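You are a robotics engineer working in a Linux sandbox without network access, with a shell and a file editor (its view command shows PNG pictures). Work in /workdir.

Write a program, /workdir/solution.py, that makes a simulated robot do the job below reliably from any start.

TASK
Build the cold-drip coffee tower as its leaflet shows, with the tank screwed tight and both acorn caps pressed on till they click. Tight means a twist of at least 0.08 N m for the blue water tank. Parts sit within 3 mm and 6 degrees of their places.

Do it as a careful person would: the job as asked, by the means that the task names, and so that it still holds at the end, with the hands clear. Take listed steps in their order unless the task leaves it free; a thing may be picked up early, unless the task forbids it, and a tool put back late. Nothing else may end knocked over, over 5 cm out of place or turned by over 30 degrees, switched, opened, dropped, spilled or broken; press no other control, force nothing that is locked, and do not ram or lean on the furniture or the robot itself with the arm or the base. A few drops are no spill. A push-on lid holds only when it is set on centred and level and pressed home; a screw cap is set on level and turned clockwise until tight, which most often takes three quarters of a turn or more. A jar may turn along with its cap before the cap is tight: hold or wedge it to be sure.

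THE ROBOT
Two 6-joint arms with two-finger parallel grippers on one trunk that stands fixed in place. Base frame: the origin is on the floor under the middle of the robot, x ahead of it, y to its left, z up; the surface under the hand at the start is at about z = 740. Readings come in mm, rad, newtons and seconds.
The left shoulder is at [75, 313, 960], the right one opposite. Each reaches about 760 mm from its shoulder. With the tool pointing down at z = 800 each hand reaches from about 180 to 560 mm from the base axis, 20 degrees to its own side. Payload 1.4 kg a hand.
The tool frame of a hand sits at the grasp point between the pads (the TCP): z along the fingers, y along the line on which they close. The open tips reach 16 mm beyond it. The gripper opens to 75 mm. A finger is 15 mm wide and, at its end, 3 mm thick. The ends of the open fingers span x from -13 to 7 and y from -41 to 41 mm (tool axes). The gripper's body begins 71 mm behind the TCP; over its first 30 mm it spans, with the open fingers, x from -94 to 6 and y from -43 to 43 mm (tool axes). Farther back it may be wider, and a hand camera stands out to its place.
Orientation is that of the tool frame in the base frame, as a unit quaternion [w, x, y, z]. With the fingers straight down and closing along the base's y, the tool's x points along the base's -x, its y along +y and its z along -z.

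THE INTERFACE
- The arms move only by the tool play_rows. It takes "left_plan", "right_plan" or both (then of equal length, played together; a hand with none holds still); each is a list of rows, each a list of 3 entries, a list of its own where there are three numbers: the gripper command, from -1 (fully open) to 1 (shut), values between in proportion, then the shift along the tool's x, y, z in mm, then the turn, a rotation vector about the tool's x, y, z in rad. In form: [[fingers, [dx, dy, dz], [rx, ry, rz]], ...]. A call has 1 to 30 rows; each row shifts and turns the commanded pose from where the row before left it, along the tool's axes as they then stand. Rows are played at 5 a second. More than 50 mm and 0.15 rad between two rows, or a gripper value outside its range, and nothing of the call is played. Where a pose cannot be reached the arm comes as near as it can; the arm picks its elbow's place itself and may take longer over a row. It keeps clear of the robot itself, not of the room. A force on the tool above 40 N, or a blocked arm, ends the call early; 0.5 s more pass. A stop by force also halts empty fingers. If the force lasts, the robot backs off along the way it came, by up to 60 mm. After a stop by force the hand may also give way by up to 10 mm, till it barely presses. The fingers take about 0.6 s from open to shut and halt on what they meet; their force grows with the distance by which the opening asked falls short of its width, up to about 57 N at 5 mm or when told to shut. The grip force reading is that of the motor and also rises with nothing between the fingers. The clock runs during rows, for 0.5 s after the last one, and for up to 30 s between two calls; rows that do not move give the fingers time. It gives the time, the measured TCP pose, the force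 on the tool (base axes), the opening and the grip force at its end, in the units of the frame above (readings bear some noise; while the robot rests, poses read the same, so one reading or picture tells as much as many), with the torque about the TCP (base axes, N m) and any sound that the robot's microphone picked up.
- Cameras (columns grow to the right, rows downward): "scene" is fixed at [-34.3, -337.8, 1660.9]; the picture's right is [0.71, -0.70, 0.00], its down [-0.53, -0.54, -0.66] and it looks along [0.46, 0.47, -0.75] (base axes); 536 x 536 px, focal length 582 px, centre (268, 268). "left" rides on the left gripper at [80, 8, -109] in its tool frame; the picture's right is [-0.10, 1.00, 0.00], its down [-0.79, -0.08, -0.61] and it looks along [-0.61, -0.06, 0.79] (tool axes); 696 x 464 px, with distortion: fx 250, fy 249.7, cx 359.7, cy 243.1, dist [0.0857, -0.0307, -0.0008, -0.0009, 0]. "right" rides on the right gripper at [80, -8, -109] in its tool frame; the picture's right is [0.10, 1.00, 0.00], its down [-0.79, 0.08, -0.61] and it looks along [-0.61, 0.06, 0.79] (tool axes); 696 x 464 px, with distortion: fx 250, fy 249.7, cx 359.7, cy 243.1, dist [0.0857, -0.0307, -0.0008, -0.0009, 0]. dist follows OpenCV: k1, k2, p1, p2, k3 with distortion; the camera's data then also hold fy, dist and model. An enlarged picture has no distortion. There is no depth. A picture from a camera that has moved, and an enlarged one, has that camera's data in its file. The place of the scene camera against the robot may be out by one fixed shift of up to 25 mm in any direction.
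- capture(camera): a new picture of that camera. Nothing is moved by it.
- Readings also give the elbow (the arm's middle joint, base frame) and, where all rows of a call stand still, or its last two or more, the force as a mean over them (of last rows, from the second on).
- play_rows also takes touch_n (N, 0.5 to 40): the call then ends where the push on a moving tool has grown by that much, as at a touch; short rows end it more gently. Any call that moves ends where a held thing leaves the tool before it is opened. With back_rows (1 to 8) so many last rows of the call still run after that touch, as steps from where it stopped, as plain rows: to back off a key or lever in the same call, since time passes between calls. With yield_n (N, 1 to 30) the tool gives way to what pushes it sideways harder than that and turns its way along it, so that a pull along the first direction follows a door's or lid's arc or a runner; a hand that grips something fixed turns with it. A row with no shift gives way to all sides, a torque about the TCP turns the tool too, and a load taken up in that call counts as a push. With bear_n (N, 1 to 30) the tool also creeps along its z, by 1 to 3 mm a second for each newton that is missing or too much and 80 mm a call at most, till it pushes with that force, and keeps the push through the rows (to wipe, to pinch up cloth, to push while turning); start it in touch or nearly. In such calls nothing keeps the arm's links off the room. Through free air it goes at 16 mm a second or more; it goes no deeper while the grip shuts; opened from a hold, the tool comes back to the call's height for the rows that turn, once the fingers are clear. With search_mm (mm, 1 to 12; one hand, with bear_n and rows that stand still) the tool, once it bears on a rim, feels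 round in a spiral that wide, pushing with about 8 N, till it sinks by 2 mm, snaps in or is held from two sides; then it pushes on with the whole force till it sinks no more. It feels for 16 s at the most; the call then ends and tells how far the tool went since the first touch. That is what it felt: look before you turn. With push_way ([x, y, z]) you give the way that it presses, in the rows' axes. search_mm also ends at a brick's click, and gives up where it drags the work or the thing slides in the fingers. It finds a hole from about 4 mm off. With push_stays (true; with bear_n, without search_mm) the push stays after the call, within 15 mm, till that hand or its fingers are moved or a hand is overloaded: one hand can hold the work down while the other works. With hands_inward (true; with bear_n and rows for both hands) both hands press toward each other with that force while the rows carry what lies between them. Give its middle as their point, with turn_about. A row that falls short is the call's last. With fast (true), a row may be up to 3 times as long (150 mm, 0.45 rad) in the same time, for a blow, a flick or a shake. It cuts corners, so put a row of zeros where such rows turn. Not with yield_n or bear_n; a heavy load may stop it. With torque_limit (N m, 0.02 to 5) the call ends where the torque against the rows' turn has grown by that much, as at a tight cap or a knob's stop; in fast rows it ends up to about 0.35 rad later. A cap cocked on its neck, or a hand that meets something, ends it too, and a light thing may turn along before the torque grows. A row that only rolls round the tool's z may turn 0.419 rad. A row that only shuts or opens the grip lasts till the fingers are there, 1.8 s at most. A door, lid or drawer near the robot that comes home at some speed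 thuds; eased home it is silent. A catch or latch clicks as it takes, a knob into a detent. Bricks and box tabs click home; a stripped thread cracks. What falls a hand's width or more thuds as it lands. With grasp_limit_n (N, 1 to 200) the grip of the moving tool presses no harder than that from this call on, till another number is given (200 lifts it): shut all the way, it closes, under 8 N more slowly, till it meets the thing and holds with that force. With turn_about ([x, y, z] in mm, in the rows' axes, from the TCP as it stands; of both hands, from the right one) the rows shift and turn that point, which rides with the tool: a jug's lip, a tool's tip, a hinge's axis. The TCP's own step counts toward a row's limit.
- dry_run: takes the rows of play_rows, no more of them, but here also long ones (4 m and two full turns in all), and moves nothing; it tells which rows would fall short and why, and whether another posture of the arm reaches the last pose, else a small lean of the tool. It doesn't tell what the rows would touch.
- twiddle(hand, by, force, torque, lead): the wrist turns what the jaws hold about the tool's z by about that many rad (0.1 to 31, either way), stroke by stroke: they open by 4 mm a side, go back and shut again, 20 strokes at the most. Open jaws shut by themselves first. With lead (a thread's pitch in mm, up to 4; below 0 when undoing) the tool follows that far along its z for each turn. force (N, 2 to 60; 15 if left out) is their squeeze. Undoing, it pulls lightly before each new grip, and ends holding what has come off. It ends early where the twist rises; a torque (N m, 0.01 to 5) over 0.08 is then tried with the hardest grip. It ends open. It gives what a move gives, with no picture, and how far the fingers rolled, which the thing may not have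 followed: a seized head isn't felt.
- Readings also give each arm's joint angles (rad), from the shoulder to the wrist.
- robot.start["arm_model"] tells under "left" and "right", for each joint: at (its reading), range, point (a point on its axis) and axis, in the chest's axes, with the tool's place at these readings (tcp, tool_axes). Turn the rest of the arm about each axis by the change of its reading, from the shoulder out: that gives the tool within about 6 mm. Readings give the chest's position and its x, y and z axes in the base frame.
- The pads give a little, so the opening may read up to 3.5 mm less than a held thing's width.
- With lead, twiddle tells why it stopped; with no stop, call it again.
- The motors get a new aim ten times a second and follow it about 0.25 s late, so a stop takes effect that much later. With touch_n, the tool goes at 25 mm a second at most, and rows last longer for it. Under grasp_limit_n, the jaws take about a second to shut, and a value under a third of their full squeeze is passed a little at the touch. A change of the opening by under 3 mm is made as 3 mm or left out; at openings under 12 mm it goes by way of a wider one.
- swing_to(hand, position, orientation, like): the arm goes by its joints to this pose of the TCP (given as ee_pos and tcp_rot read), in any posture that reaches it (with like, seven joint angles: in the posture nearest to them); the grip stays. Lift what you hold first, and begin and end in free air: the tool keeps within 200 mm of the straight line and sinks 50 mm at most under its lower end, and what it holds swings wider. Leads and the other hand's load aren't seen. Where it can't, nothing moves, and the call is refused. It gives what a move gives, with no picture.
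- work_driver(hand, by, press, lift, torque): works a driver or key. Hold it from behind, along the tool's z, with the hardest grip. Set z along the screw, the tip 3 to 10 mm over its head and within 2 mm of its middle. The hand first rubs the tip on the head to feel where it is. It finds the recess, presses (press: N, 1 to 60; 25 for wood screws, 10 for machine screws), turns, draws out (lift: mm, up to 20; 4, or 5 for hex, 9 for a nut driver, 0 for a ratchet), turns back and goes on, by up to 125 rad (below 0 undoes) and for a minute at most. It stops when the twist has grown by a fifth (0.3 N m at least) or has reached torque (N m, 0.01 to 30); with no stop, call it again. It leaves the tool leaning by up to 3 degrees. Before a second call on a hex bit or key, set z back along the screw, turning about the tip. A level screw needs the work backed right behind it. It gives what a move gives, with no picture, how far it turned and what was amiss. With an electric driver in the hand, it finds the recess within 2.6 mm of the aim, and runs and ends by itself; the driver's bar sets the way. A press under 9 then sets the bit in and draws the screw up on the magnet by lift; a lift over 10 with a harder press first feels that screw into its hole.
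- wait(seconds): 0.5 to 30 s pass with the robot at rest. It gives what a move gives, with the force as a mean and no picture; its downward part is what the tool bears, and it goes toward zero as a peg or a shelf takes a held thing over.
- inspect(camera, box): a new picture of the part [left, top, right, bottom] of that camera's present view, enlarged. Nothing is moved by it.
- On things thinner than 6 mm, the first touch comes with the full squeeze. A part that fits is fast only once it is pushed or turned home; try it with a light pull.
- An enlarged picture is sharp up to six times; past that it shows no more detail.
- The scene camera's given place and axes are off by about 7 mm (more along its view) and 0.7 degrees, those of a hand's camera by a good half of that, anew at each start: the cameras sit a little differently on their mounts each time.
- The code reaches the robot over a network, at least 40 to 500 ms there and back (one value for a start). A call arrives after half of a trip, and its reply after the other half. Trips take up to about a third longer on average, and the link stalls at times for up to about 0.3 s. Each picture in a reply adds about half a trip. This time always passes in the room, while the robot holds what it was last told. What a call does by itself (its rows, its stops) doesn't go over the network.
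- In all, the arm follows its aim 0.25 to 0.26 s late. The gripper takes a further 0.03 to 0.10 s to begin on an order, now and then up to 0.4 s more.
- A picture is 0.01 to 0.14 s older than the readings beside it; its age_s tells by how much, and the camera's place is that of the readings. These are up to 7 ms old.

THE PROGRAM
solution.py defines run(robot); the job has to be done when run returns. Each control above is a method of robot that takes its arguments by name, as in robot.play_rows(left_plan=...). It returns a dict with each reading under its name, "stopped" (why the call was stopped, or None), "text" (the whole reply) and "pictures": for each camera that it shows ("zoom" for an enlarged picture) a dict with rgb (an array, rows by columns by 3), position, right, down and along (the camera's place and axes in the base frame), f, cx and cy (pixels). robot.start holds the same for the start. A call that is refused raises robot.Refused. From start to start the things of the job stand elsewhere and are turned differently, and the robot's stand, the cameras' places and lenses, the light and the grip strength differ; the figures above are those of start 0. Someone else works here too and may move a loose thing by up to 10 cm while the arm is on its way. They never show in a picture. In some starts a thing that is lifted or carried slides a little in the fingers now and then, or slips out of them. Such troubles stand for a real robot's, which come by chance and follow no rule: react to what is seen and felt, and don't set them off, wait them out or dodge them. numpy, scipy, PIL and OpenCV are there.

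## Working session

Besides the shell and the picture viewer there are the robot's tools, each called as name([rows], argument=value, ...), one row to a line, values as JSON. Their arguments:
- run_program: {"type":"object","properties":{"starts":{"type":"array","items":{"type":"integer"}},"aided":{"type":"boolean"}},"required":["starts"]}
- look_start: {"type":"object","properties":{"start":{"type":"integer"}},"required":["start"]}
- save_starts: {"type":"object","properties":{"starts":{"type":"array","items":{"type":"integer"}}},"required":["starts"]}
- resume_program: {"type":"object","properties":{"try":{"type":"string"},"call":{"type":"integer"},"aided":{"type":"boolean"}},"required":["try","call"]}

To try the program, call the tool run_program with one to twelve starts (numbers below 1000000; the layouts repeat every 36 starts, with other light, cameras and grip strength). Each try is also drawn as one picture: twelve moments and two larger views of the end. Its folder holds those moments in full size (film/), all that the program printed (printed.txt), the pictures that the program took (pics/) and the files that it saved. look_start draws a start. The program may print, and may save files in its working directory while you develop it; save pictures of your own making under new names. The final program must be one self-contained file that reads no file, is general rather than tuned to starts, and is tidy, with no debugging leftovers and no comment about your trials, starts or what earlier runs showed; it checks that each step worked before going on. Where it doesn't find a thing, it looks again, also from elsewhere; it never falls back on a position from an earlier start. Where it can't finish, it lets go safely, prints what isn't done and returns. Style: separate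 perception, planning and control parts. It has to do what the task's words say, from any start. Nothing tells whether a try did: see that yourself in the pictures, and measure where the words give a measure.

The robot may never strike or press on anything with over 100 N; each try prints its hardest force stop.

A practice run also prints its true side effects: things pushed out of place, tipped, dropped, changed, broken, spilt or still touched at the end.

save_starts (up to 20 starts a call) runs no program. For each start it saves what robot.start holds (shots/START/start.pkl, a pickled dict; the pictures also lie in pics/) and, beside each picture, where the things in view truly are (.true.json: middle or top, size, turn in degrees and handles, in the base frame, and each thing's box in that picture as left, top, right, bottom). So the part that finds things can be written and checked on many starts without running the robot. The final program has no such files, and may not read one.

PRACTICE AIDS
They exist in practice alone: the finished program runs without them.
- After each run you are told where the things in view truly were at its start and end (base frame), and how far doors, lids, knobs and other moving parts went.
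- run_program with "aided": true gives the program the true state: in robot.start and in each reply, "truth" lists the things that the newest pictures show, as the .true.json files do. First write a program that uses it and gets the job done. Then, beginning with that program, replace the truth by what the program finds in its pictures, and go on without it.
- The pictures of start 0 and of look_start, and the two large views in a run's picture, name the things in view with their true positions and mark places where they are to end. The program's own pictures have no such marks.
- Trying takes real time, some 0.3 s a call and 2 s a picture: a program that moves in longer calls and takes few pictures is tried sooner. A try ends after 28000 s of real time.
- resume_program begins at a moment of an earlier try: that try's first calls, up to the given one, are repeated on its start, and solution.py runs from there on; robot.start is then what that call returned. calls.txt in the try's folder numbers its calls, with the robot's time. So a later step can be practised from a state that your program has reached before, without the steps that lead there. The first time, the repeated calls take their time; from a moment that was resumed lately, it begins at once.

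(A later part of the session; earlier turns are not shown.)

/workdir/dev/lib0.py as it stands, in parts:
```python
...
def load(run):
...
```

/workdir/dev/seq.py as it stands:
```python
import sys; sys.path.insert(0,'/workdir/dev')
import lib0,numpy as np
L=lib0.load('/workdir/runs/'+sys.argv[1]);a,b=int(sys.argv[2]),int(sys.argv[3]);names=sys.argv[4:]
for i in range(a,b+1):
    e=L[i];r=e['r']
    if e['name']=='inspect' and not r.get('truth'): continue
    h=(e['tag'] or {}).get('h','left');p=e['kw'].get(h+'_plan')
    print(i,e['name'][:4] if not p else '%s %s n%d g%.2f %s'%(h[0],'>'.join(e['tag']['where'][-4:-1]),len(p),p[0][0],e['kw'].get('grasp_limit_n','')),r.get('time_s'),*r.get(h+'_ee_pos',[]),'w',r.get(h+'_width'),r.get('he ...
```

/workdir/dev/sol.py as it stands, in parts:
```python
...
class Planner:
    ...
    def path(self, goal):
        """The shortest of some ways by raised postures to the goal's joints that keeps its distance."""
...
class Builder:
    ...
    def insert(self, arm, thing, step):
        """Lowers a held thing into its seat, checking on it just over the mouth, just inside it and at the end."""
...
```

```bash
cd /workdir && python3 dev/seq.py 053_start46 855 870 square valve| cut -c1-200; awk '/STEP \(.tank/{f=1} f' runs/053_start46/out.txt | grep "lower" | head -3 | cut -c1-250; python3 - <<'EOF'
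import sys; sys.path.insert(0,'/workdir/dev')
import lib0
L=lib0.load('/workdir/runs/053_start46')
for i in range(859,866):
    r=L[i]['r']
    if 'left_wrist_force' in r: print(i,r['left_wrist_force'],r['left_moment'],r['left_joint angles'],r['left_grip_force'], [[round(x,1) for x in row[1]] for row in L[i]['kw'].get('left_plan',[])][:2])
EOF
python3 dev/seq.py 053_start55 1250 1262 square valve acorn| cut -c1-220
```

```text
855 insp None w None  squar:533,225,951/-88/0 drip :533,225,948/-88/0
856 l slide>trace>follow n4 g1.00  1320.3 530.6 229.4 1027.2 w 55.1  squar:533,225,951/-88/0 drip :533,225,948/-88/0
857 l lower>lower>nudge n1 g1.00  1321.3 530.6 228.9 1024.5 w 55.1  squar:533,225,951/-88/0 drip :533,225,948/-88/0
858 l lower>lower>nudge n1 g1.00  1322.5 531.3 228.0 1022.0 w 55.1  squar:533,225,951/-88/0 drip :533,225,948/-88/0
859 l lower>lower>nudge n1 g1.00  1323.6 532.4 227.9 1017.3 w 55.1  squar:533,225,951/-88/0 drip :533,225,948/-88/0
860 insp None w None  squar:533,225,951/-88/0 drip :533,225,948/-88/0
861 insp None w None  squar:533,225,951/-88/0 drip :533,225,948/-88/0
862 l lower>lower>nudge n1 g1.00  1327.8 532.8 227.8 1015.5 w 55.1  squar:533,225,951/-88/0 drip :533,225,948/-88/0
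863 l lower>lower>nudge n1 g1.00  1328.9 532.9 227.9 1013.3 w 55.1  squar:533,225,951/-88/0 drip :533,225,948/-88/0
864 l lower>lower>nudge n1 g1.00  1330.2 536.8 227.5 1016.1 w 55.4  squar:532,227,951/-88/0 drip :532,227,951/-88/5
865 wait 1332.0 536.7 227.3 1016.1 w 55.4  squar:532,227,951/-88/0 drip :532,227,951/-88/5
866 l slide>trace>follow n7 g1.00  1334.2 533.8 228.2 1056.0 w 55.4  squar:532,226,951/-88/0 drip :530,227,989/-88/5
867 wait 1336.1 400.4 -9.4 1068.4 w 74.5  squar:532,226,951/-88/0 drip :530,227,989/-88/5
868 r recover>get_clear>open n1 g-0.99 200 1337.1 400.4 -9.4 1068.4 w 74.5  squar:532,226,951/-88/0 drip :530,227,989/-88/5
869 r rest>travel>follow n16 g-0.99  1341.2 289.3 -425.9 1020.1 w 74.5  squar:532,226,951/-88/0 drip :530,227,989/-88/5
870 swin 1342.3 531.5 228.3 1054.3 w 55.4  squar:532,226,951/-88/0 drip :527,227,987/-88/6
   lower 3 True -1.5,1.3,5.9 -1.6,0.8,3.1 -0.9,-0.1,0.6 0.1,-0.4,-4.1 rot [0.  0.5 0.2]
FAIL Setback('the left arm stopped: stopped in row 1 (left hand): the force on the tool passed its limit at 40 N (the readings are from after the stop); the commanded pose is now the measured one') [('build', 1962), ('put_in', 1937), ('insert', 1801)
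   lower 29 True 2.2,-0.2,11.9 2.4,-0.5,11.5 3.1,0.0,11.6 2.6,-0.4,11.0 3.1,-0.1,10.8 2.9,0.2,11.0 3.2,-0.1,11.0 4.2,0.0,10.7 4.2,-0.3,10.8 3.8,-0.8,10.9 3.0,-0.1,10.5 3.0,0.1,10.5 2.8,-0.4,10.5 1.0,-0.3,9.9 1.1,-0.1,10.0 2.1,-0.1,9.5 3.2,-0.6,9.4 3.
859 [-4.0, 0.3, -1.7] [0.01, 0.03, -0.06] [0.168, 0.496, 0.0, 1.1, 1.005, 1.632, 0.049] 15.9 [[0.9, 0.1, 2.4]]
862 [-1.7, 0.3, -0.7] [0.03, 0.05, 0.02] [0.168, 0.501, 0.0, 1.1, 1.005, 1.628, 0.049] 16.2 [[1.4, -0.1, 2.0]]
863 [-0.1, 0.2, 1.5] [0.07, 0.04, 0.01] [0.168, 0.499, 0.0, 1.108, 0.998, 1.628, 0.049] 15.4 [[1.5, -0.1, 2.0]]
864 [-0.9, -0.2, -1.2] [0.01, -0.07, -0.03] [0.169, 0.49, 0.0, 1.121, 0.969, 1.635, 0.044] 18.1 [[1.5, -0.2, 2.0]]
865 [1.0, -0.4, 0.4] [-0.02, -0.11, -0.01] [0.169, 0.49, 0.0, 1.121, 0.969, 1.635, 0.044] 18.4 []
1250 insp None w None  squar:558,238,951/-72/0 drip :558,238,948/-75/0
1251 l slide>trace>follow n8 g0.18  1981.7 573.5 174.6 983.4 w 30.6  squar:568,241,951/-72/3 drip :568,241,948/-75/3
1252 l come_back>steer>nudge n1 g0.18  1982.7 573.9 174.2 983.5 w 30.6  squar:568,241,951/-72/4 drip :568,241,948/-75/4
1253 l come_back>steer>nudge n1 g0.18  1983.8 575.3 175.3 982.7 w 30.6  squar:569,241,951/-72/4 drip :569,241,948/-75/4
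1254 l come_back>steer>nudge n1 g0.18  1984.8 575.3 174.5 982.3 w 30.6  squar:569,241,951/-72/4 drip :569,241,948/-75/4
1255 l come_back>steer>nudge n1 g0.18  1985.9 575.9 174.7 981.5 w 30.6  squar:570,241,951/-72/4 drip :570,241,948/-75/4
1256 l come_back>steer>nudge n1 g0.18  1987.0 575.4 174.7 981.3 w 30.7  squar:570,242,951/-72/4 drip :569,242,948/-75/4
1257 l come_back>steer>nudge n1 g0.18  1988.0 575.6 175.2 981.4 w 30.7  squar:570,242,951/-72/4 drip :569,242,948/-75/4
1258 l come_back>steer>nudge n1 g0.18  1989.2 575.2 175.0 981.2 w 30.6  squar:569,242,951/-72/4 drip :569,242,948/-75/4
1259 l come_back>steer>nudge n1 g0.18  1990.3 574.2 175.4 981.4 w 30.6  squar:569,242,951/-73/3 drip :569,242,948/-75/4
1260 l build>come_back>shut n2 g1.00 55 1991.3 576.2 177.2 986.5 w 29.2  squar:672,238,921/-142/25 drip :671,238,918/-142/25
1261 wait 1993.1 576.2 177.2 986.7 w 29.2  squar:665,250,921/-142/24 drip :664,250,918/-142/24
1262 l recover>get_clear>open n1 g-0.15 200 1994.3 576.2 177.1 986.6 w 43.2  squar:663,255,920/-140/25 drip :662,254,917/-140/25
```

```bash
cd /workdir && cat > dev/allp.py <<'EOF'
import sys; sys.path.insert(0,'/workdir/dev')
import lib0,numpy as np
L=lib0.load('/workdir/runs/'+sys.argv[1]);idx=list(map(int,sys.argv[2:]))
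names=[t['name'] for t in L[idx[0]]['r']['truth']]
for k,n in enumerate(names):
    print('%-12s'%n[:12],*['%4d,%4d,%4d/%4d/%2d |'%(*t['centre'],t['yaw'],t['tilt']) for i in idx for t in L[i]['r']['truth'][k:k+1]])
for i in idx:
    r=L[i]['r']; print(i,r.get('time_s'),r.get('left_wrist_force'),r.get('left_moment'),r.get('left_width'),r.get('left_grip_force'),r.get('heard'))
EOF
python3 dev/allp.py 053_start52 875 876 877 878 879 880; python3 dev/allp.py 053_start54 969 970 971 973 974; python3 - <<'EOF'
import sys; sys.path.insert(0,'/workdir/dev')
import lib0
L=lib0.load('/workdir/runs/053_start54'); print(L[970]['r']['truth'][13]); print(L[971]['r']['text'][:300])
EOF
```

```text
tower base    550, 194, 753/ -92/ 0 |  550, 194, 753/ -92/ 0 |  550, 194, 753/ -92/ 0 |  550, 194, 753/ -92/ 0 |  550, 194, 753/ -92/ 0 |  550, 194, 753/ -92/ 0 |
cork pad      549, 194, 754/-110/ 0 |  549, 194, 754/-110/ 0 |  549, 194, 754/-110/ 0 |  549, 194, 754/-110/ 0 |  549, 194, 754/-110/ 0 |  549, 194, 754/-110/ 0 |
small carafe  551, 193, 789/-150/ 0 |  551, 193, 789/-150/ 0 |  551, 193, 789/-150/ 0 |  551, 193, 789/-150/ 0 |  551, 193, 789/-150/ 0 |  551, 193, 789/-150/ 0 |
carafe funne  551, 193, 821/-115/ 0 |  551, 193, 821/-115/ 0 |  551, 193, 821/-115/ 0 |  551, 193, 821/-115/ 0 |  551, 193, 821/-115/ 0 |  551, 193, 821/-115/ 0 |
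two-pin post  552, 258, 813/ -67/ 0 |  553, 258, 813/ -67/ 0 |  551, 259, 813/ -70/ 1 |  548, 259, 814/ -78/ 5 |  551, 259, 813/ -74/ 1 |  557, 261, 814/ -81/ 6 |
two-pin post  547, 129, 813/ -46/ 0 |  547, 129, 813/ -46/ 0 |  550, 131, 813/ -58/ 3 |  546, 130, 813/ -57/ 1 |  547, 131, 813/ -58/ 1 |  552, 133, 814/ -57/ 6 |
round-hole s  550, 193, 855/ -92/ 0 |  551, 193, 855/ -92/ 0 |  552, 196, 856/ -89/ 1 |  545, 194, 856/ -89/ 2 |  549, 196, 855/ -91/ 0 |  559, 199, 856/ -92/11 |
brass collar  550, 193, 860/ -64/ 0 |  550, 193, 860/ -64/ 0 |  552, 196, 861/ -60/ 0 |  544, 193, 861/ -59/ 2 |  549, 196, 861/ -64/ 0 |  560, 199, 862/ -69/11 |
amber brew c  550, 193, 874/ -69/ 0 |  551, 193, 874/ -69/ 0 |  552, 196, 875/ -64/ 0 |  543, 194, 876/ -67/ 5 |  549, 197, 875/ -75/ 1 |  563, 199, 875/ -83/11 |
stemmed filt  551, 193, 873/ -59/ 0 |  552, 193, 873/ -59/ 0 |  551, 197, 874/ -81/ 0 |  542, 196, 876/-106/ 9 |  550, 197, 873/-133/ 0 |  564, 199, 874/-138/11 |
drip dish     550, 194, 905/ -79/ 0 |  551, 194, 905/ -79/ 0 |  551, 197, 906/ -82/ 0 |  541, 196, 908/ -87/ 4 |  550, 198, 906/ -94/ 0 |  570, 199, 906/-100/11 |
socket post   552, 258, 912/ -44/ 0 |  553, 258, 912/ -44/ 0 |  550, 260, 913/ -28/ 1 |  545, 259, 917/ -19/ 3 |  557, 255, 927/   0/ 6 |  586, 256, 898/  -3/19 |
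socket post   547, 129, 912/ -56/ 0 |  548, 129, 912/ -56/ 0 |  553, 132, 915/ -55/ 1 |  548, 131, 914/ -38/ 3 |  549, 128, 914/ -32/ 5 |  585, 129, 888/ -26/19 |
square-hole   549, 194, 951/ -93/ 0 |  551, 194, 951/ -93/ 0 |  551, 197, 952/ -89/ 1 |  549, 194, 954/ -89/ 3 |  554, 188, 959/ -94/ 6 |  573, 189, 929/ -90/19 |
drip valve    549, 194, 948/ -95/ 1 |  551, 194, 948/ -95/ 1 |  552, 197, 950/ -88/ 1 |  549, 194, 954/ -90/ 1 |  554, 188, 957/ -93/ 8 |  574, 190, 928/ -91/23 |
tank lid      340,-165, 752/ -56/ 0 |  340,-165, 752/ -56/ 0 |  340,-165, 752/ -56/ 0 |  340,-165, 752/ -56/ 0 |  340,-165, 752/ -56/ 0 |  340,-165, 752/ -56/ 0 |
875 1170.3 [-5.1, -0.8, -0.2] [0.1, -0.02, 0.08] 54.7 17.1 None
876 1171.8 [-3.8, -1.1, -0.2] [0.06, -0.04, 0.03] 54.7 17.4 None
877 1173.0 [-4.5, -0.1, -2.0] [-0.02, -0.02, 0.0] 74.6 0.0 None
878 None None None None None None
879 None None None None None None
880 1184.6 [-3.0, 0.3, -1.1] [-0.03, 0.04, 0.01] 74.6 0.1 None
tower base    563, 202, 753/-118/ 0 |  563, 202, 753/-118/ 0 |  563, 202, 753/-118/ 0 |  563, 202, 753/-118/ 0 |  563, 202, 753/-118/ 0 |
cork pad      563, 202, 754/-166/ 0 |  563, 202, 754/-166/ 0 |  563, 202, 754/-166/ 0 |  563, 202, 754/-166/ 0 |  563, 202, 754/-166/ 0 |
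small carafe  563, 203, 789/-144/ 0 |  563, 203, 789/-144/ 0 |  563, 203, 789/-144/ 0 |  563, 203, 789/-144/ 0 |  563, 203, 789/-144/ 0 |
carafe funne  458, 306, 750/ -55/ 0 |  458, 306, 750/ -55/ 0 |  458, 306, 750/ -55/ 0 |  458, 306, 750/ -55/ 0 |  458, 306, 750/ -55/ 0 |
two-pin post  593, 259, 813/ -70/ 0 |  594, 259, 813/ -70/ 0 |  590, 262, 813/ -61/ 5 |  590, 262, 813/ -60/ 5 |  590, 261, 813/ -60/ 5 |
two-pin post  532, 146, 813/ -79/ 0 |  532, 146, 813/ -79/ 0 |  529, 150, 814/ -85/ 6 |  529, 149, 814/ -85/ 6 |  529, 149, 814/ -85/ 5 |
round-hole s  563, 202, 855/-119/ 0 |  563, 202, 855/-119/ 0 |  557, 209, 856/-119/ 5 |  557, 209, 856/-119/ 5 |  557, 208, 855/-118/ 5 |
brass collar  562, 202, 860/-111/ 0 |  563, 202, 860/-111/ 0 |  557, 209, 861/ -98/ 5 |  557, 209, 861/ -98/ 5 |  556, 208, 861/ -98/ 5 |
amber brew c  563, 203, 874/ -95/ 0 |  563, 203, 874/ -95/ 0 |  555, 210, 874/ -77/ 5 |  555, 210, 874/ -77/ 5 |  555, 209, 874/ -77/ 5 |
stemmed filt  563, 204, 873/ -61/ 0 |  563, 203, 873/ -61/ 0 |  554, 210, 873/ -27/ 5 |  554, 210, 873/ -27/ 5 |  554, 209, 873/ -27/ 5 |
drip dish     562, 203, 905/ -69/ 0 |  563, 203, 905/ -69/ 0 |  553, 212, 906/ -58/ 5 |  553, 212, 906/ -58/ 5 |  552, 211, 906/ -57/ 5 |
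socket post   593, 258, 912/ -35/ 0 |  594, 258, 912/ -35/ 0 |  580, 270, 913/ -38/11 |  580, 270, 913/ -38/11 |  579, 269, 913/ -38/11 |
socket post   531, 146, 912/ -48/ 1 |  532, 146, 912/ -48/ 0 |  530, 153, 914/ -21/12 |  530, 152, 914/ -21/12 |  530, 151, 914/ -21/12 |
square-hole   561, 202, 951/-119/ 0 |  562, 202, 951/-119/ 0 |  548, 215, 951/-113/11 |  548, 215, 951/-113/11 |  548, 214, 951/-113/11 |
drip valve    561, 202, 948/-122/ 1 |  563, 202, 948/-121/ 1 |  548, 215, 949/-114/12 |  548, 215, 949/-114/13 |  548, 214, 949/-114/13 |
tank lid      460,-222, 752/ -89/ 0 |  460,-222, 752/ -89/ 0 |  460,-222, 752/ -89/ 0 |  460,-222, 752/ -89/ 0 |  460,-222, 752/ -89/ 0 |
969 1255.0 [-8.6, -0.5, 1.4] [0.05, -0.09, 0.07] 55.2 13.2 None
970 1256.4 [5.8, 0.1, 4.0] [0.09, 0.07, -0.05] 55.2 13.1 None
971 1258.3 [0.0, 0.1, -0.6] [0.01, -0.08, 0.0] 75.0 0.0 None
973 None None None None None None
974 1266.9 [-0.4, -0.1, 0.4] [0.09, -0.06, -0.03] 75.0 0.2 None
{'name': 'square-hole shelf', 'centre': [562.0, 202.0, 951.0], 'size': [160.0, 48.0, 10.0], 'yaw': -119.0, 'tilt': 0, 'foot_top_z': [946.0, 956.0]}
time_s: 1258.3
left_ee_pos: [561.9, 204.7, 1019.6]
left_tcp_rot: [0.332, 0.47, 0.799, -0.173]
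left_wrist_force: [0.0, 0.1, -0.6]
left_mean force: [-0.09, -0.07, 0.15]
left_moment: [0.01, -0.08, 0.0]
left_width: 75.0
left_grip_force: 0.0
left_joint angles: [0.056, 0.63, 0.0, 0.935, 1.068, 0.967, -0.8
```

```bash
cd /workdir && cat > dev/jolts.py <<'EOF'
import sys,glob; sys.path.insert(0,'/workdir/dev')
import lib0,numpy as np
for pat in sys.argv[1:]:
  for d in sorted(glob.glob('/workdir/runs/'+pat+'*')):
    L=lib0.load(d);prev=None;out=[]
    for i,e in enumerate(L):
        T=e['r'].get('truth')
        if not T: continue
        base=next((t for t in T if 'base' in t['name']),None)
        if base is None or len(T)<16: continue
        cur={(t['name'],k):t for k,t in enumerate(T) if np.hypot(*np.subtract(t['centre'],base['centre'])[:2])<75}
        if prev:
            ch=[(k[0].split()[-1][:4],int(abs((t['yaw']-prev[k]['yaw']+180)%360-180))) for k,t in cur.items() if k in prev]
            big=[c for c in ch if c[1]>=3]
            if len([c for c in big if c[0]!='post'])>=2 and not (set(c[0] for c in big)<= {'shel','valv','post'}):
                w=(e['tag'] or {}).get('where',[]);out.append('%d %s %s'%(i,'insp' if e['name']=='inspect' else '>'.join(w[-3:-1]),' '.join('%s%d'%c for c in big[:6])))
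        prev=cur
    print(d.split('/')[-1],len(out),' | '.join(out[:3]))
EOF
python3 dev/jolts.py 051 053 023 | cut -c1-260
```

```text
051_start1 2 956 turn>follow post3 shel3 coll3 cup3 filt3 dish3 | 958 screw_tight>open post4 shel7 coll8 cup8 filt8 dish8
051_start13 1 863 turn>follow funn3 post13 post8 coll23 cup16 filt31
051_start14 2 1089 turn>follow shel3 coll3 filt3 post3 shel3 valv3 | 1091 screw_tight>open shel4 coll4 cup4 filt4 dish4 post5
051_start17 0 
051_start2 2 1001 turn>follow shel4 coll3 cup4 filt3 dish3 post5 | 1003 screw_tight>open post3 shel7 coll8 cup8 filt8 dish8
051_start4 2 1121 turn>follow coll3 filt3 post3 post3 valv3 | 1123 screw_tight>open post3 post4 shel9 coll10 cup10 filt10
051_start5 0 
051_start7 3 955 turn>follow post3 shel4 coll4 cup4 filt4 dish4 | 956 turn>follow shel3 coll3 cup3 filt3 dish3 post4 | 958 screw_tight>open post5 post5 shel10 coll9 cup9 filt9
051_start8 2 1012 turn>follow shel4 coll3 cup4 filt3 dish3 post4 | 1014 screw_tight>open post4 shel6 coll5 cup6 filt6 dish6
051_start9 0 
053_start36 1 1017 screw_tight>open coll3 cup3 dish3 post3 post3 shel4
053_start39 3 1110 turn>follow post3 shel4 coll3 cup3 filt3 dish3 | 1111 turn>follow coll3 cup3 filt3 dish3 post3 shel3 | 1113 screw_tight>open post5 post4 shel8 coll8 cup8 filt9
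053_start42 4 785 lower>nudge cup7 filt12 dish11 post4 | 1010 turn>follow post3 shel4 coll4 cup3 filt4 dish4 | 1011 turn>follow shel3 coll3 cup3 filt3 dish3 post3
053_start46 2 864 lower>nudge post3 coll4 cup7 filt24 dish8 | 1075 screw_tight>open base11 pad13
053_start48 0 
053_start51 3 1029 turn>follow shel3 cup3 filt3 dish3 post3 post3 | 1030 turn>follow shel3 coll3 cup3 filt3 dish3 post4 | 1033 screw_tight>open post7 shel10 coll12 cup16 filt17 dish20
053_start52 4 877 screw_tight>open post3 post12 shel3 coll4 cup5 filt22 | 878 insp post8 cup3 filt25 dish5 post9 post17 | 879 insp post4 coll5 cup8 filt27 dish7 post19
053_start54 2 971 screw_tight>open post9 post6 coll13 cup18 filt34 dish11 | 976 trace>follow filt7 dish10
053_start55 4 1214 turn>follow post3 shel4 coll4 cup4 filt4 dish4 | 1215 turn>follow shel3 coll3 cup4 filt3 dish4 post4 | 1218 screw_tight>open post6 shel9 coll9 cup8 filt9 dish8
053_start83 0 
023_start0 14 940 turn>follow post3 shel3 coll3 cup3 filt4 dish4 | 942 screw_tight>open post4 shel4 coll4 cup4 filt5 dish5 | 949 turn>follow post4 shel5 coll4 cup5 filt5 dish5
023_start11 16 373 let_go>open post5 coll8 cup17 | 1006 turn>follow post3 shel3 coll3 cup4 filt4 dish3 | 1007 turn>follow coll3 dish3 post5 post3 shel6 valv5
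023_start13 1 902 screw_tight>open post7 post12 coll4 cup15 filt19 dish27
023_start14 2 935 get_clear>open post11 coll5 cup8 filt4 dish27 post77 | 936 trace>follow funn3 coll7 cup4 post29 post6
023_start17 1 809 screw_tight>open post3 shel3 coll5 cup4 filt24 dish11
023_start18 16 1025 turn>follow cup3 dish3 post4 post3 shel4 valv4 | 1026 turn>follow coll3 post5 post3 shel5 valv6 | 1028 screw_tight>open shel4 coll5 cup5 filt4 dish5 post9
023_start3 17 968 turn>follow post3 shel3 coll3 cup3 filt4 dish4 | 970 screw_tight>open shel5 coll5 cup6 filt6 dish6 post12 | 981 turn>follow shel4 coll3 cup4 filt4 dish4 post8
023_start4 4 1028 screw_tight>open shel3 dish3 post7 shel9 valv9 | 1037 turn>follow post3 shel4 coll3 cup3 filt4 dish4 | 1039 turn>follow shel4 coll6 cup5 filt5 dish5 post7
023_start6 10 1026 turn>follow cup3 filt3 dish3 post6 post4 shel5 | 1028 screw_tight>open cup3 filt3 dish3 post3 post3 shel7 | 1035 turn>follow post3 shel4 coll4 cup4 filt4 dish4
023_start7 3 871 screw_tight>open coll8 cup13 filt4 dish12 post11 post51 | 873 insp post6 post3 shel4 coll3 cup8 filt17 | 874 accomplish>recover post5 shel4 coll20 cup11 filt5
```

```bash
cd /workdir && grep -n "CHECKPOINT" runs/053_start42/out.txt | sed -n 13,17p; python3 dev/allp.py 053_start42 782 783 784 785 786 | cut -c1-200 | tail -17; python3 dev/allp.py 023_start11 371 372 373 374 | cut -c1-200 | sed -n '5,9p;17,20p'; python3 dev/allp.py 053_start46 862 863 864 865 | cut -c1-200 | sed -n '5,15p'
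```

```text
187:CHECKPOINT 11 call 591 t 729.8 cpu 138 rss 229 22:40
204:CHECKPOINT 12 call 630 t 780.7 cpu 147 rss 229 22:41
219:CHECKPOINT 13 call 673 t 840.4 cpu 152 rss 229 22:43
234:CHECKPOINT 14 call 717 t 900.8 cpu 158 rss 229 22:46
251:CHECKPOINT 15 call 762 t 954.6 cpu 167 rss 229 22:47
two-pin post  518, 263, 813/ -85/ 0 |  518, 263, 813/ -85/ 0 |  518, 263, 813/ -85/ 0 |  517, 263, 813/ -87/ 0 |  517, 263, 813/ -87/ 0 |
two-pin post  579, 151, 813/-110/ 0 |  579, 151, 813/-110/ 0 |  579, 151, 813/-110/ 0 |  578, 151, 813/-111/ 1 |  579, 151, 813/-111/ 0 |
round-hole s  549, 206, 855/ 118/ 0 |  549, 206, 855/ 118/ 0 |  549, 206, 855/ 118/ 0 |  547, 207, 855/ 118/ 0 |  548, 207, 855/ 119/ 0 |
brass collar  549, 206, 860/-121/ 0 |  549, 206, 860/-121/ 0 |  549, 206, 860/-121/ 0 |  546, 206, 860/-120/ 0 |  548, 206, 860/-120/ 0 |
amber brew c  549, 205, 874/ -92/ 0 |  549, 205, 874/ -92/ 0 |  549, 205, 874/ -92/ 0 |  546, 206, 874/ -99/ 0 |  547, 206, 874/ -98/ 0 |
stemmed filt  548, 206, 873/ -66/ 0 |  548, 206, 873/ -66/ 0 |  548, 206, 873/ -66/ 0 |  545, 206, 873/ -78/ 0 |  546, 205, 873/ -78/ 0 |
drip dish     549, 205, 905/ -81/ 0 |  549, 205, 905/ -81/ 0 |  549, 205, 905/ -81/ 0 |  545, 205, 905/ -92/ 0 |  547, 205, 905/ -91/ 0 |
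socket post   517, 263, 912/ -48/ 0 |  517, 263, 912/ -48/ 0 |  517, 263, 912/ -48/ 0 |  516, 263, 912/ -52/ 1 |  518, 263, 912/ -52/ 1 |
socket post   580, 151, 912/ -49/ 0 |  580, 151, 912/ -49/ 0 |  580, 151, 912/ -49/ 0 |  576, 151, 913/ -51/ 1 |  579, 151, 912/ -50/ 0 |
square-hole   549, 207, 951/ -61/ 0 |  549, 207, 951/ -61/ 0 |  549, 207, 951/ -61/ 0 |  545, 207, 951/ -62/ 0 |  549, 207, 951/ -62/ 1 |
drip valve    549, 207, 948/ -61/ 0 |  549, 207, 948/ -61/ 0 |  549, 207, 948/ -61/ 0 |  545, 208, 950/ -62/ 5 |  549, 207, 949/ -62/ 4 |
tank lid      403,-206, 752/-103/ 0 |  403,-206, 752/-103/ 0 |  403,-206, 752/-103/ 0 |  403,-206, 752/-103/ 0 |  403,-206, 752/-103/ 0 |
782 None None None None None None
783 None None None None None None
784 991.9 [0.5, 0.2, 0.8] [0.03, 0.04, -0.02] 55.6 15.0 None
785 992.7 [1.4, -0.1, 0.2] [0.01, 0.0, 0.0] 55.6 14.6 None
786 993.6 [-4.6, 1.0, -1.9] [0.07, -0.07, 0.01] 55.6 14.8 None
two-pin post  479, 299, 813/ -79/ 0 |  479, 299, 813/ -79/ 0 |  478, 299, 813/ -84/ 0 |  478, 299, 813/ -84/ 0 |
two-pin post  501, 173, 813/ -92/ 0 |  501, 173, 813/ -92/ 0 |  501, 173, 813/ -92/ 0 |  501, 173, 813/ -92/ 0 |
round-hole s  490, 236, 855/ 100/ 0 |  490, 236, 855/ 100/ 0 |  490, 236, 855/ 100/ 0 |  490, 236, 855/ 100/ 0 |
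brass collar  490, 236, 861/-123/ 0 |  490, 236, 861/-123/ 0 |  489, 237, 861/-131/ 0 |  489, 237, 861/-131/ 0 |
amber brew c  491, 236, 874/-100/ 0 |  491, 236, 874/-100/ 0 |  489, 236, 874/-117/ 0 |  489, 236, 874/-117/ 0 |
371 None None None None None None
372 541.4 [2.5, 0.7, 3.2] [0.02, 0.07, -0.02] 51.7 6.5 None
373 542.7 [1.1, -0.7, 2.1] [0.02, 0.07, -0.05] 65.7 0.0 None
374 545.2 [0.4, -0.4, -1.9] [0.01, -0.05, 0.02] 65.7 0.0 None
two-pin post  530, 290, 813/ -53/ 0 |  530, 290, 813/ -53/ 0 |  530, 290, 813/ -52/ 0 |  530, 290, 813/ -52/ 0 |
two-pin post  535, 162, 813/ -33/ 0 |  535, 162, 813/ -33/ 0 |  534, 162, 813/ -30/ 0 |  534, 162, 813/ -31/ 0 |
round-hole s  533, 225, 855/ -88/ 0 |  533, 225, 855/ -88/ 0 |  532, 226, 855/ -88/ 0 |  532, 226, 855/ -88/ 0 |
brass collar  533, 225, 860/-101/ 0 |  533, 225, 860/-101/ 0 |  532, 226, 860/ -97/ 0 |  532, 226, 860/ -97/ 0 |
amber brew c  533, 225, 874/ -78/ 0 |  533, 225, 874/ -78/ 0 |  532, 226, 874/ -71/ 0 |  532, 226, 874/ -71/ 0 |
stemmed filt  534, 225, 873/ -38/ 0 |  534, 225, 873/ -38/ 0 |  532, 225, 873/ -14/ 0 |  532, 225, 873/ -14/ 0 |
drip dish     533, 225, 905/ -71/ 0 |  533, 225, 905/ -71/ 0 |  533, 226, 905/ -63/ 0 |  533, 225, 905/ -63/ 0 |
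socket post   530, 289, 912/ -38/ 0 |  530, 289, 912/ -38/ 0 |  530, 291, 912/ -37/ 1 |  530, 291, 912/ -38/ 1 |
socket post   535, 162, 912/ -50/ 0 |  535, 162, 912/ -50/ 0 |  534, 163, 912/ -51/ 0 |  534, 163, 912/ -51/ 0 |
square-hole   533, 225, 951/ -88/ 0 |  533, 225, 951/ -88/ 0 |  532, 227, 951/ -88/ 0 |  532, 227, 951/ -88/ 0 |
drip valve    533, 225, 948/ -88/ 0 |  533, 225, 948/ -88/ 0 |  532, 227, 951/ -88/ 5 |  532, 227, 951/ -88/ 5 |
```

```bash
cd /workdir && ls runs | sed -n '/^024/,/^050/p' | tr '\n' ' ' | cut -c1-1500; echo; python3 dev/jolts.py 025 026 027 028 029 03 047 048 | grep -v " 0 $" | cut -c1-230 | head -40
```

```text
024_start13 025_start17 026_start17 027_start17 028_start17 029_start17 030_start17 031_start17 032_start17 033_start17 034_start17 035_start17 036_start11 037_start17 038_start17 039_start17 040_start17 041_start17 042_start17 043_start11 044_start11 045_start13 045_start14 045_start17 045_start7 046_start17 047_start17 048_start0 048_start11 048_start13 048_start14 048_start17 048_start4 048_start47 048_start53 048_start6 048_start7 049_start0 049_start11 049_start13 049_start14 049_start17 049_start7 050_start14 
Traceback (most recent call last):
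  File "/workdir/dev/jolts.py", line 5, in <module>
    L=lib0.load(d);prev=None;out=[]
  File "/workdir/dev/lib0.py", line 58, in load
    with open(run+'/log.pkl','rb') as f:
         ~~~~^^^^^^^^^^^^^^^^^^^^^
FileNotFoundError: [Errno 2] No such file or directory: '/workdir/runs/025_start17/log.pkl'
```

```bash
cd /workdir && for r in 025 026 027 028 029 030 031; do echo "== $r"; cat runs/${r}_*/printed.txt runs/${r}_*/out.txt 2>/dev/null | head -14 | cut -c1-170; done; ls dev/*.py | tr '\n' ' '
```

```text
== 025
start0 t1278.8 546.2 209.6 1019.3 w 55.2 g 15.6   squar:550,209,951/-75/0 drip :550,209,948/-77/1 tank :506,-183,752/-53/0
l5 t1280.1 545.9 209.8 1019.5 w 55.4 g 6.7   squar:550,209,951/-75/0 drip :550,209,948/-77/1 tank :506,-183,752/-53/0
l1 t1282.0 547.1 209.6 1019.1 w 55.5 g 5.5   squar:551,209,951/-74/0 drip :551,209,948/-76/1 tank :506,-183,752/-53/0
o60 t1283.3 546.4 210.0 1019.7 w 60.5 g 0.1   squar:552,209,951/-73/0 drip :552,209,948/-75/0 tank :506,-183,752/-53/0
o67 t1284.7 546.3 210.0 1019.6 w 66.5 g 0.0   squar:552,209,951/-73/0 drip :552,209,948/-75/0 tank :506,-183,752/-53/0
o75 t1285.9 547.3 209.8 1019.0 w 75.0 g 0.1   squar:552,209,951/-73/0 drip :552,209,948/-75/0 tank :506,-183,752/-53/0
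== 026
start1 t1278.8 546.2 209.6 1019.3 w 55.2 g 15.6   squar:550,209,951/-75/0 drip :550,209,948/-77/1 tank :506,-183,752/-53/0
l200 t1280.3 545.9 209.8 1019.5 w 54.7 g 50.5   squar:550,209,951/-75/0 drip :550,209,948/-77/1 tank :506,-183,752/-53/0
o75 t1282.1 544.0 207.1 1019.5 w 74.7 g 0.1 pop, thud, thud, thud, thud  squar:628,323,835/-5/122 drip :603,323,821/-20/127 tank :506,-183,752/-53/0
== 027
0 -2,0,-2:147/283thud, thud, thud, thud
== 028
2 -2,0,-2:2/2 -2,0,0:140/339thud, thud
== 029
0,0:0/0 0,0:0/0 -1,0:0/1 0,0:0/1 0,0:0/0 0,0:0/0 -1,0:0/1 0,0:0/1 0,0:0/0 0,0:0/0 -1,0:0/1 0,0:1/1 0,0:0/0 0,0:0/0 -1,0:1/1 0,0:0/1 0,0:0/0 0,0:0/0 -1,0:0/1 0,0:0/1 0,0:0
== 030
0 | -2,0,-2 | -1,0,0 | -1,0,0 | -1,0,0 | 1,-2,0 | -2,-1,0 | -1,-2,0 o60:26/107
before t1342.2 547.5 205.9 1024.2 w 55.7 g 5.0   squar:551,208,951/-73/1
o60 t1344.0 548.5 207.6 1026.3 w 59.7 g 0.1 pop, thud  squar:570,199,953/-80/8
[-8.7, 1.2, 0.0] [0.06, -0.06, -0.05]
== 031

0 0: |0,0,0 |0,0,0 |0,0,0 |0,0,0 |0,0,0 |0,0,0 |0,0,0 |0,0,0 |0,0,0 |0,0,0 
0 -8: |1,0,0 |2,0,0 g75:39/40
before t1333.7 548.0 209.3 1021.9 w 55.3 g 14.6   squar:554,209,951/-73/0 drip :554,209,948/-75/1
g75 t1335.4 548.5 207.9 1023.2 w 75.0 g 0.1 thud  squar:586,214,965/-34/38 drip :587,214,964/-36/43
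[3.3, 1.0, 3.6] [0.02, 0.09, 0.0]
dev/allp.py dev/bench.py dev/brief.py dev/cal.py dev/calv.py dev/caps.py dev/data.py dev/dims.py dev/e1.py dev/e2.py dev/ed.py dev/events.py dev/fitkin.py dev/gaps.py dev/harness.py dev/jolts.py dev/lib0.py dev/mkscene.py dev/mock.py dev/near.py dev/ortho.py dev/plantest.py dev/plot.py dev/radial.py dev/rd.py dev/relook.py dev/replay.py dev/resweep.py dev/seq.py dev/sfm.py dev/shape.py dev/shape2.py dev/shelfmap.py dev/slides.py dev/sol.py dev/stale.py dev/strokes.py dev/surv.py dev/sway.py dev/t1.py dev/t10.py dev/t2.py dev/t3.py dev/t4.py dev/t4_tail.py dev/t5.py dev/t5_tail.py dev/t6.py dev/t6_tail.py dev/t7.py dev/t7_tail.py dev/t8.py dev/t8_tail.py dev/t9.py dev/t9_tail.py dev/thr.py dev/trim.py dev/trim2.py dev/truecam.py dev/truth.py dev/twist.py dev/where.py dev/x_bed.py dev/x_head.py 
```

```bash
cd /workdir && cat dev/slides.py | head -20; for r in 032 033 034 035 037 038 039 040 041 042 046; do echo "== $r"; cat runs/${r}_*/printed.txt 2>/dev/null | head -5 | cut -c1-200; done
```

```text
# in-hand shifts of the held thing between looks, by start
import sys,glob,pickle,numpy as np; sys.path.insert(0,'/workdir/dev')
import sol; from sol import *
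class U(pickle.Unpickler):
    def persistent_load(s,k): return SHAPES[k]
for st in sys.argv[2:]:
    prev=None;out=[]
    for f in sorted(glob.glob('/workdir/runs/%s_start%s/L/[0-9]*.pkl'%(sys.argv[1],st))):
        scene,hands,points,groups=U(open(f,'rb')).load(); t=groups[-1][-1]
        if isinstance(t.parent,Hand):
            loc=inverse(t.parent.pose)@t.pose
            if prev is not None:
                n+=1
                if n==2: d=loc@inverse(prev); out.append('%.1f'%norm(apply(d,PINCH)-PINCH))
            else: n=0
            prev=loc
        else: prev=None
    print(st,*out)
== 032

 w54.7 |0,-1,0 |0,0,0 |3,0,0 g75:13/26
before t1301.4 549.4 209.5 1021.8 w 54.7 g 15.9   squar:555,209,951/-73/0 drip :555,209,948/-75/1
g75 t1302.8 550.5 209.4 1021.0 w 74.7 g 0.1   squar:540,208,955/-67/12 drip :540,208,953/-68/10
[0.5, 0.3, 2.9] [0.01, 0.07, -0.02]
== 033

 |3,0,0 |0,0,0  |-1,0,0 |0,0,0  |3,-1,0 |0,0,0 g75:80/189
before t1312.4 547.0 209.4 1019.9 w 55.5 g 8.4   squar:552,209,951/-73/0 drip :552,209,948/-75/1
g75 t1314.6 545.9 209.7 1020.6 w 74.5 g 0.1 thud  squar:650,223,975/-153/26 drip :650,223,976/-151/27
[3.5, 0.3, 3.6] [0.0, 0.04, -0.04]
== 034

 |3,0,0 w55.5  |0,0,0 w55.7  |1,0,0 w55.5  |-3,-1,0 w55.9 g66:156/277
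before t1311.6 543.7 208.6 1015.0 w 55.9 g 0.9   squar:549,208,951/-73/1 drip :549,208,948/-75/1
g66 t1312.8 544.2 207.8 1016.0 w 65.9 g 0.1   squar:314,247,809/177/155 drip :315,246,811/176/156
[-1.0, 1.4, -0.1] [0.0, -0.05, -0.04]
== 035
== 037
== 038
== 039

 |2,0,0 g15  |0,0,0 g16  |0,0,0 g15  |-3,-1,0 g16  g53:9/2 |2,-1,0 g16  |-4,-2,0 g16  |2,0,0 g15 g75:132/33
before t1325.2 550.1 211.2 1023.6 w 55.2 g 14.7   squar:554,209,951/-73/0 drip :554,209,948/-73/1
g75 t1326.5 549.7 211.8 1021.9 w 75.0 g 0.0 pop, thud  squar:552,211,952/-76/3 drip :552,211,950/-75/7
[0.0, 0.0, 2.5] [-0.04, 0.09, 0.02]
== 040
['tower base', 'cork pad', 'small carafe', 'carafe funnel', 'two-pin post', 'two-pin post', 'round-hole shelf', 'brass collar', 'amber brew cup', 'drip dish', 'socket post', 'socket post', 'square-hol
16 ['square-hole shelf', 'drip valve', 'tank lid', 'acorn cap']
1386.3 54.9  two-:533,270,813/-73/1 two-:570,147,813/-84/1 squa:548,206,951/-73/2 drip:548,206,949/-74/4
1388.0 74.9 thud two-:533,274,813/-59/4 two-:572,152,813/-94/4 squa:553,218,952/-73/2 drip:554,218,949/-74/2
None None  two-:537,271,813/-59/5 two-:574,149,813/-95/4 squa:573,214,951/-75/10 drip:572,213,948/-75/10
== 041

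 |2,2,0  |-3,-2,0  |2,2,0  |-3,-3,0  |2,2,0  |-3,-3,0  |2,2,0  |-3,-3,0  |2,1,0  |-2,-2,0  |3,2,0  |-2,-2,0  |3,2,0  |-3,-3,0  |3,1,0  |-2,-2,0  |2,1,0  |-2,-2,0  |3,2,0  |-2,-2,0  |3,2,0  |-2,-2,0  |
 |-2,-3,0  |3,1,0  |-2,-2,0  |4,2,0  |-2,-2,0  |3,1,0  |-1,-2,0  |4,1,0  |-2,-2,0  |3,1,0  |-2,-3,0  |3,1,0  |-2,-2,0  |3,1,0  |-2,-2,0  |4,1,0  |-2,-2,0  |3,1,0  |-2,-3,0  |4,1,0  |-2,-2,0  |4,1,0  |
== 042
== 046
```

```bash
cd /workdir && ls runs/041_start17 runs/035_start17 | head -30; for r in 035 036 037 038 041 042 043 046; do echo "== $r"; cat runs/${r}_*/printed.txt runs/${r}_*/out.txt 2>/dev/null | tail -5 | rev | cut -c1-170 | rev; done
```

```text
runs/035_start17:
calls.txt
film.png
log.pkl
out.txt
printed.txt
solution.py

runs/041_start17:
calls.txt
film.png
printed.txt
solution.py
== 035
== 036
== 037
== 038
== 041
== 042
== 043
== 046bash: rev: command not found
bash: rev: command not found
bash: rev: command not found
bash: rev: command not found
bash: rev: command not found
bash: rev: command not found
bash: rev: command not found
bash: rev: command not found
bash: rev: command not found
bash: rev: command not found
bash: rev: command not found
bash: rev: command not found
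bash: rev: command not found
bash: rev: command not found
bash: rev: command not found
bash: rev: command not found
```

```bash
cd /workdir && python3 dev/slides.py 051 7 14 13 17 4 1 2 8 | cut -c1-150; python3 dev/slides.py 053 52 54 46 42 36 39 51 55 | cut -c1-150
```

```text
7 0.4 0.2 0.2 0.5 1.3 0.2 0.3 0.0 0.3 0.0 0.2 24.0 0.5 0.8 1.0 0.6 0.1 0.0
14 0.3 0.2 0.3 0.2 0.3 0.3 0.1 0.1 0.5 0.1 0.6 0.1 0.4 0.7 0.8 0.8 0.5 0.7 0.3
13 0.3 0.2 0.3 0.4 0.3 0.2 0.2 0.1 0.7 0.4 0.3 0.4 0.3 0.4 1.3 0.1 1.7
17 0.4 0.1 0.1 0.3 1.6 0.1 0.2 0.1
4 0.3 0.2 0.3 0.4 0.3 0.2 0.3 0.0 0.6 0.1 0.5 0.8 0.4 0.5 0.5 0.7 0.4 1.2 0.1
1 0.3 0.2 0.4 1.1 2.5 0.2 0.3 0.1 0.3 0.1 0.9 1.2 0.2 1.4 2.4 0.7 0.8 0.1
2 0.4 0.2 0.3 0.7 1.2 0.3 0.1 0.1 0.2 0.0 0.5 1.0 0.3 0.5 0.9 0.2 1.2 0.0
8 0.3 0.2 0.2 0.6 0.6 0.1 0.2 0.1 0.3 0.1 0.5 0.4 0.1 0.8 0.6 0.0 0.6 0.3
52 0.4 0.3 0.4 0.4 1.0 0.7 0.1 0.2 0.1 0.1 0.3 0.2 0.3 0.3 0.2 0.3 1.3
54 0.4 0.2 0.3 0.2 1.2 3.2 0.2 0.0 0.2 0.1 0.5 0.4 0.4 0.4 0.2 0.2 0.3
46 0.0 0.4 0.2 1.2 3.9 0.2 0.3 0.1 0.2 0.1 0.4 0.7 0.4 0.3 0.2 0.8 1.7 0.8
42 0.3 0.1 0.3 1.5 1.7 0.2 0.0 0.2 0.0 0.2 0.5 0.8 0.3 1.4 0.2 0.3 0.4 0.2
36 0.6 0.2 0.1 2.4 1.9 0.4 0.0 0.0 0.3 0.2 0.8 1.0 0.7 1.3 0.3 0.0 0.4 0.2
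39 0.3 0.2 0.4 0.1 1.6 0.3 0.1 0.0 0.2 0.0 1.0 2.4 1.3 0.6 1.1 0.3 1.5 0.2
51 0.5 0.3 0.2 0.8 0.4 0.2 0.0 0.1 0.2 0.1 0.2 0.4 0.2 1.1 0.3 0.2 0.9 0.2
55 0.6 0.2 0.3 1.3 1.1 0.4 0.3 0.2 0.4 0.2 0.4 0.4 0.1 0.9 0.3 0.1 1.5
```

```bash
cd /workdir && for r in 035 036 037 038 041 042 043 046; do echo "== $r"; cat runs/${r}_*/printed.txt runs/${r}_*/out.txt 2>/dev/null | tail -4 | awk '{print substr($0, length($0)>150?length($0)-150:1)}'; done; tail -30 runs/041_start17/solution.py | cut -c1-200
```

```text
== 035
   shut left 0.0 tilt 34 head 35 hand moved [-2.4  0.6 -2.7  0.2 -0.2 -0.1]
OPEN 8 117 [552.0, 209.0, 951.0] [552.0, 209.0, 951.0] thud, thud
   steer 3 True [ 0.1 -0.  -0.3] rot [0.1 0.1 0.1]
   shut left 0.0 tilt 34 head 35 hand moved [ 0.   0.2 -1.3  0.3 -0.1 -0.1]
== 036

  |-1,-1,0  |2,-1,0  |-2,-1,0  |2,-1,0  |-1,-1,0  move:1/6 |6,0,0 g75:0/6  |0,-1,0  |1,1,0  |0,0,0  |3,-2,0  |-1,-1,0  |4,0,0  |0,-2,0  |2,2,0  |0,0,0 
 |1,-1,0  |-2,0,0  |3,-1,0  |1,0,0  |3,0,0  |-1,0,0  |3,0,0  |0,0,0  |2,-2,0  |0,-1,0  |3,-1,0  |2,-1,0  |6,0,0  |2,-1,0  |7,-1,0  |2,0,0
== 037
1290 cpu1.3 tank sup 0.49 moved [-0.5 -1.5 -0.8  0.1  0.  -0.3] tower 0 0 0 0 0 70 0 0 66 72 0 78 73 66 67 off seat [-0. -0.  6.] tilt 0.1 hand 2.2 1.6
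   steer 5 True [-1.   0.  -0.1] rot [-0.   0.4  0.3]
   TEXT 15 None ['heard: thud']
   shut left 0.0 tilt 34 head 36 hand moved [-2.   1.1 -3.   0.3 -0.5 -0. ]
== 038
   shut left 55.5 tilt 33 head -53 hand moved [-1.7  1.1  0.4 -0.5 -0.3  0.2]
   TEXT 6 None ['heard: thud']
OPEN 0 6 [549.0, 208.0, 951.0] [550.0, 225.0, 981.0] thud
== 041

|2,1,0  |-2,-2,0  |3,2,0  |-2,-2,0  |3,2,0  |-3,-3,0  |3,1,0  |-2,-2,0  |2,1,0  |-2,-2,0  |3,2,0  |-2,-2,0  |3,2,0  |-2,-2,0  |3,1,0  |-2,-2,0  |3,1,0 
-2,-2,0  |3,1,0  |-2,-3,0  |3,1,0  |-2,-2,0  |3,1,0  |-2,-2,0  |4,1,0  |-2,-2,0  |3,1,0  |-2,-3,0  |4,1,0  |-2,-2,0  |4,1,0  |-2,-3,0  |3,1,0  |-2,-3,0
== 042
before t1403.3 547.8 208.0 1015.4 w 55.5 g 10.0   squar:552,209,951/-73/0 drip :552,209,950/-73/1
g75 t1405.2 547.5 201.8 1021.9 w 75.0 g 0.0 pop, thud, thud, thud, thud  squar:541,205,951/-59/1 drip :541,206,949/-59/4
[-3.5, 0.3, 0.0] [0.03, -0.06, -0.05]
FAIL Boom() [('run', 2077), ('grip', 2059), ('do', 2055)]
== 043
swing 74.99999999999997 0.0
   shut left 55.4 tilt 23 head -49 hand moved [ 0.   0.   0.1  0.   0.  -0. ]
FAIL KeyError('left') [('run', 2077), ('look_at_tower', 1687), ('look', 1168), ('close_up', 1157)]
== 046
valve [552.0, 209.0, 948.0]
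  look 1 c8 t1298 cpu0.2 tank sup 0.30 moved [-1.5  0.  -0.3 -0.2  1.3  0.2] hand 0.0
FAIL Setback("the tank isn't seen in the hand") [('run', 2070), ('set_down', 1734), ('check_held', 1677)]
    R=Rotation.from_quat(np.roll(r['left_tcp_rot'],-1)).as_matrix();return robot.play_rows(left_plan=[[g,(R.T@np.array(d,float)/n).tolist(),[0,0,0]]]*n,**k)
def jolt(a,b):
    A,B=a['truth'],b['truth']
    return max(abs((p['yaw']-q['yaw']+180)%360-180) for p,q in zip(A,B)), max(np.linalg.norm(np.subtract(p['centre'],q['centre'])) for p,q in zip(A,B))
def shelf(r): return next(t for t in r['truth'] if 'square' in t['name'])
class Boom(Exception): pass
class Bed:
    def __init__(s,robot): s.robot=robot; s.r=robot.start; s.out=[]; s.c0=np.array([*s.r['truth'][0]['centre'][:2],948])
    def do(s,label,b):
        a=s.r; j=jolt(a,b); s.r=b
        if j[0]>5 or j[1]>6: s.out.append('%s:%d/%d'%(label,*j))
        if j[1]>14 or b.get('heard') or b['stopped']:
            print(*s.out); show(a,'before','square','valve'); show(b,label,'square','valve'); print(a['left_wrist_force'],a['left_moment']); raise Boom
        return b
    def note(s):
        v=next(t for t in s.r['truth'] if 'valve' in t['name']); s.out.append('|%d,%d,%d'%tuple(np.array(v['centre'])-s.c0))
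    def grip(s,w,n=1,**k): return s.do('g%d'%w,grip(s.robot,w,n,**k))
    def move(s,d,g=1.0,n=1,**k): return s.do('move',move(s.robot,s.r,d,n,g,**k))
def run(robot):
    b=Bed(robot)
    try: trial(b,variant()); print(*b.out)
    except Boom: pass
def disp(b):
    v=next(t for t in b.r['truth'] if 'valve' in t['name']); return np.array(v['centre'])-b.c0
def trial(b,k):
    robot=b.robot; b.grip(0,2,grasp_limit_n=1); b.grip(75)
    for i in range(50):
        d=(21,-16)[i%2]; b.out.append('\n'*(i%25==0))
        b.do('push',robot.play_rows(left_plan=[[-1,[0,d,0],[0,0,0]]])); b.note()
        b.do('back',robot.play_rows(left_plan=[[-1,[0,-d,0],[0,0,0]]]))
```

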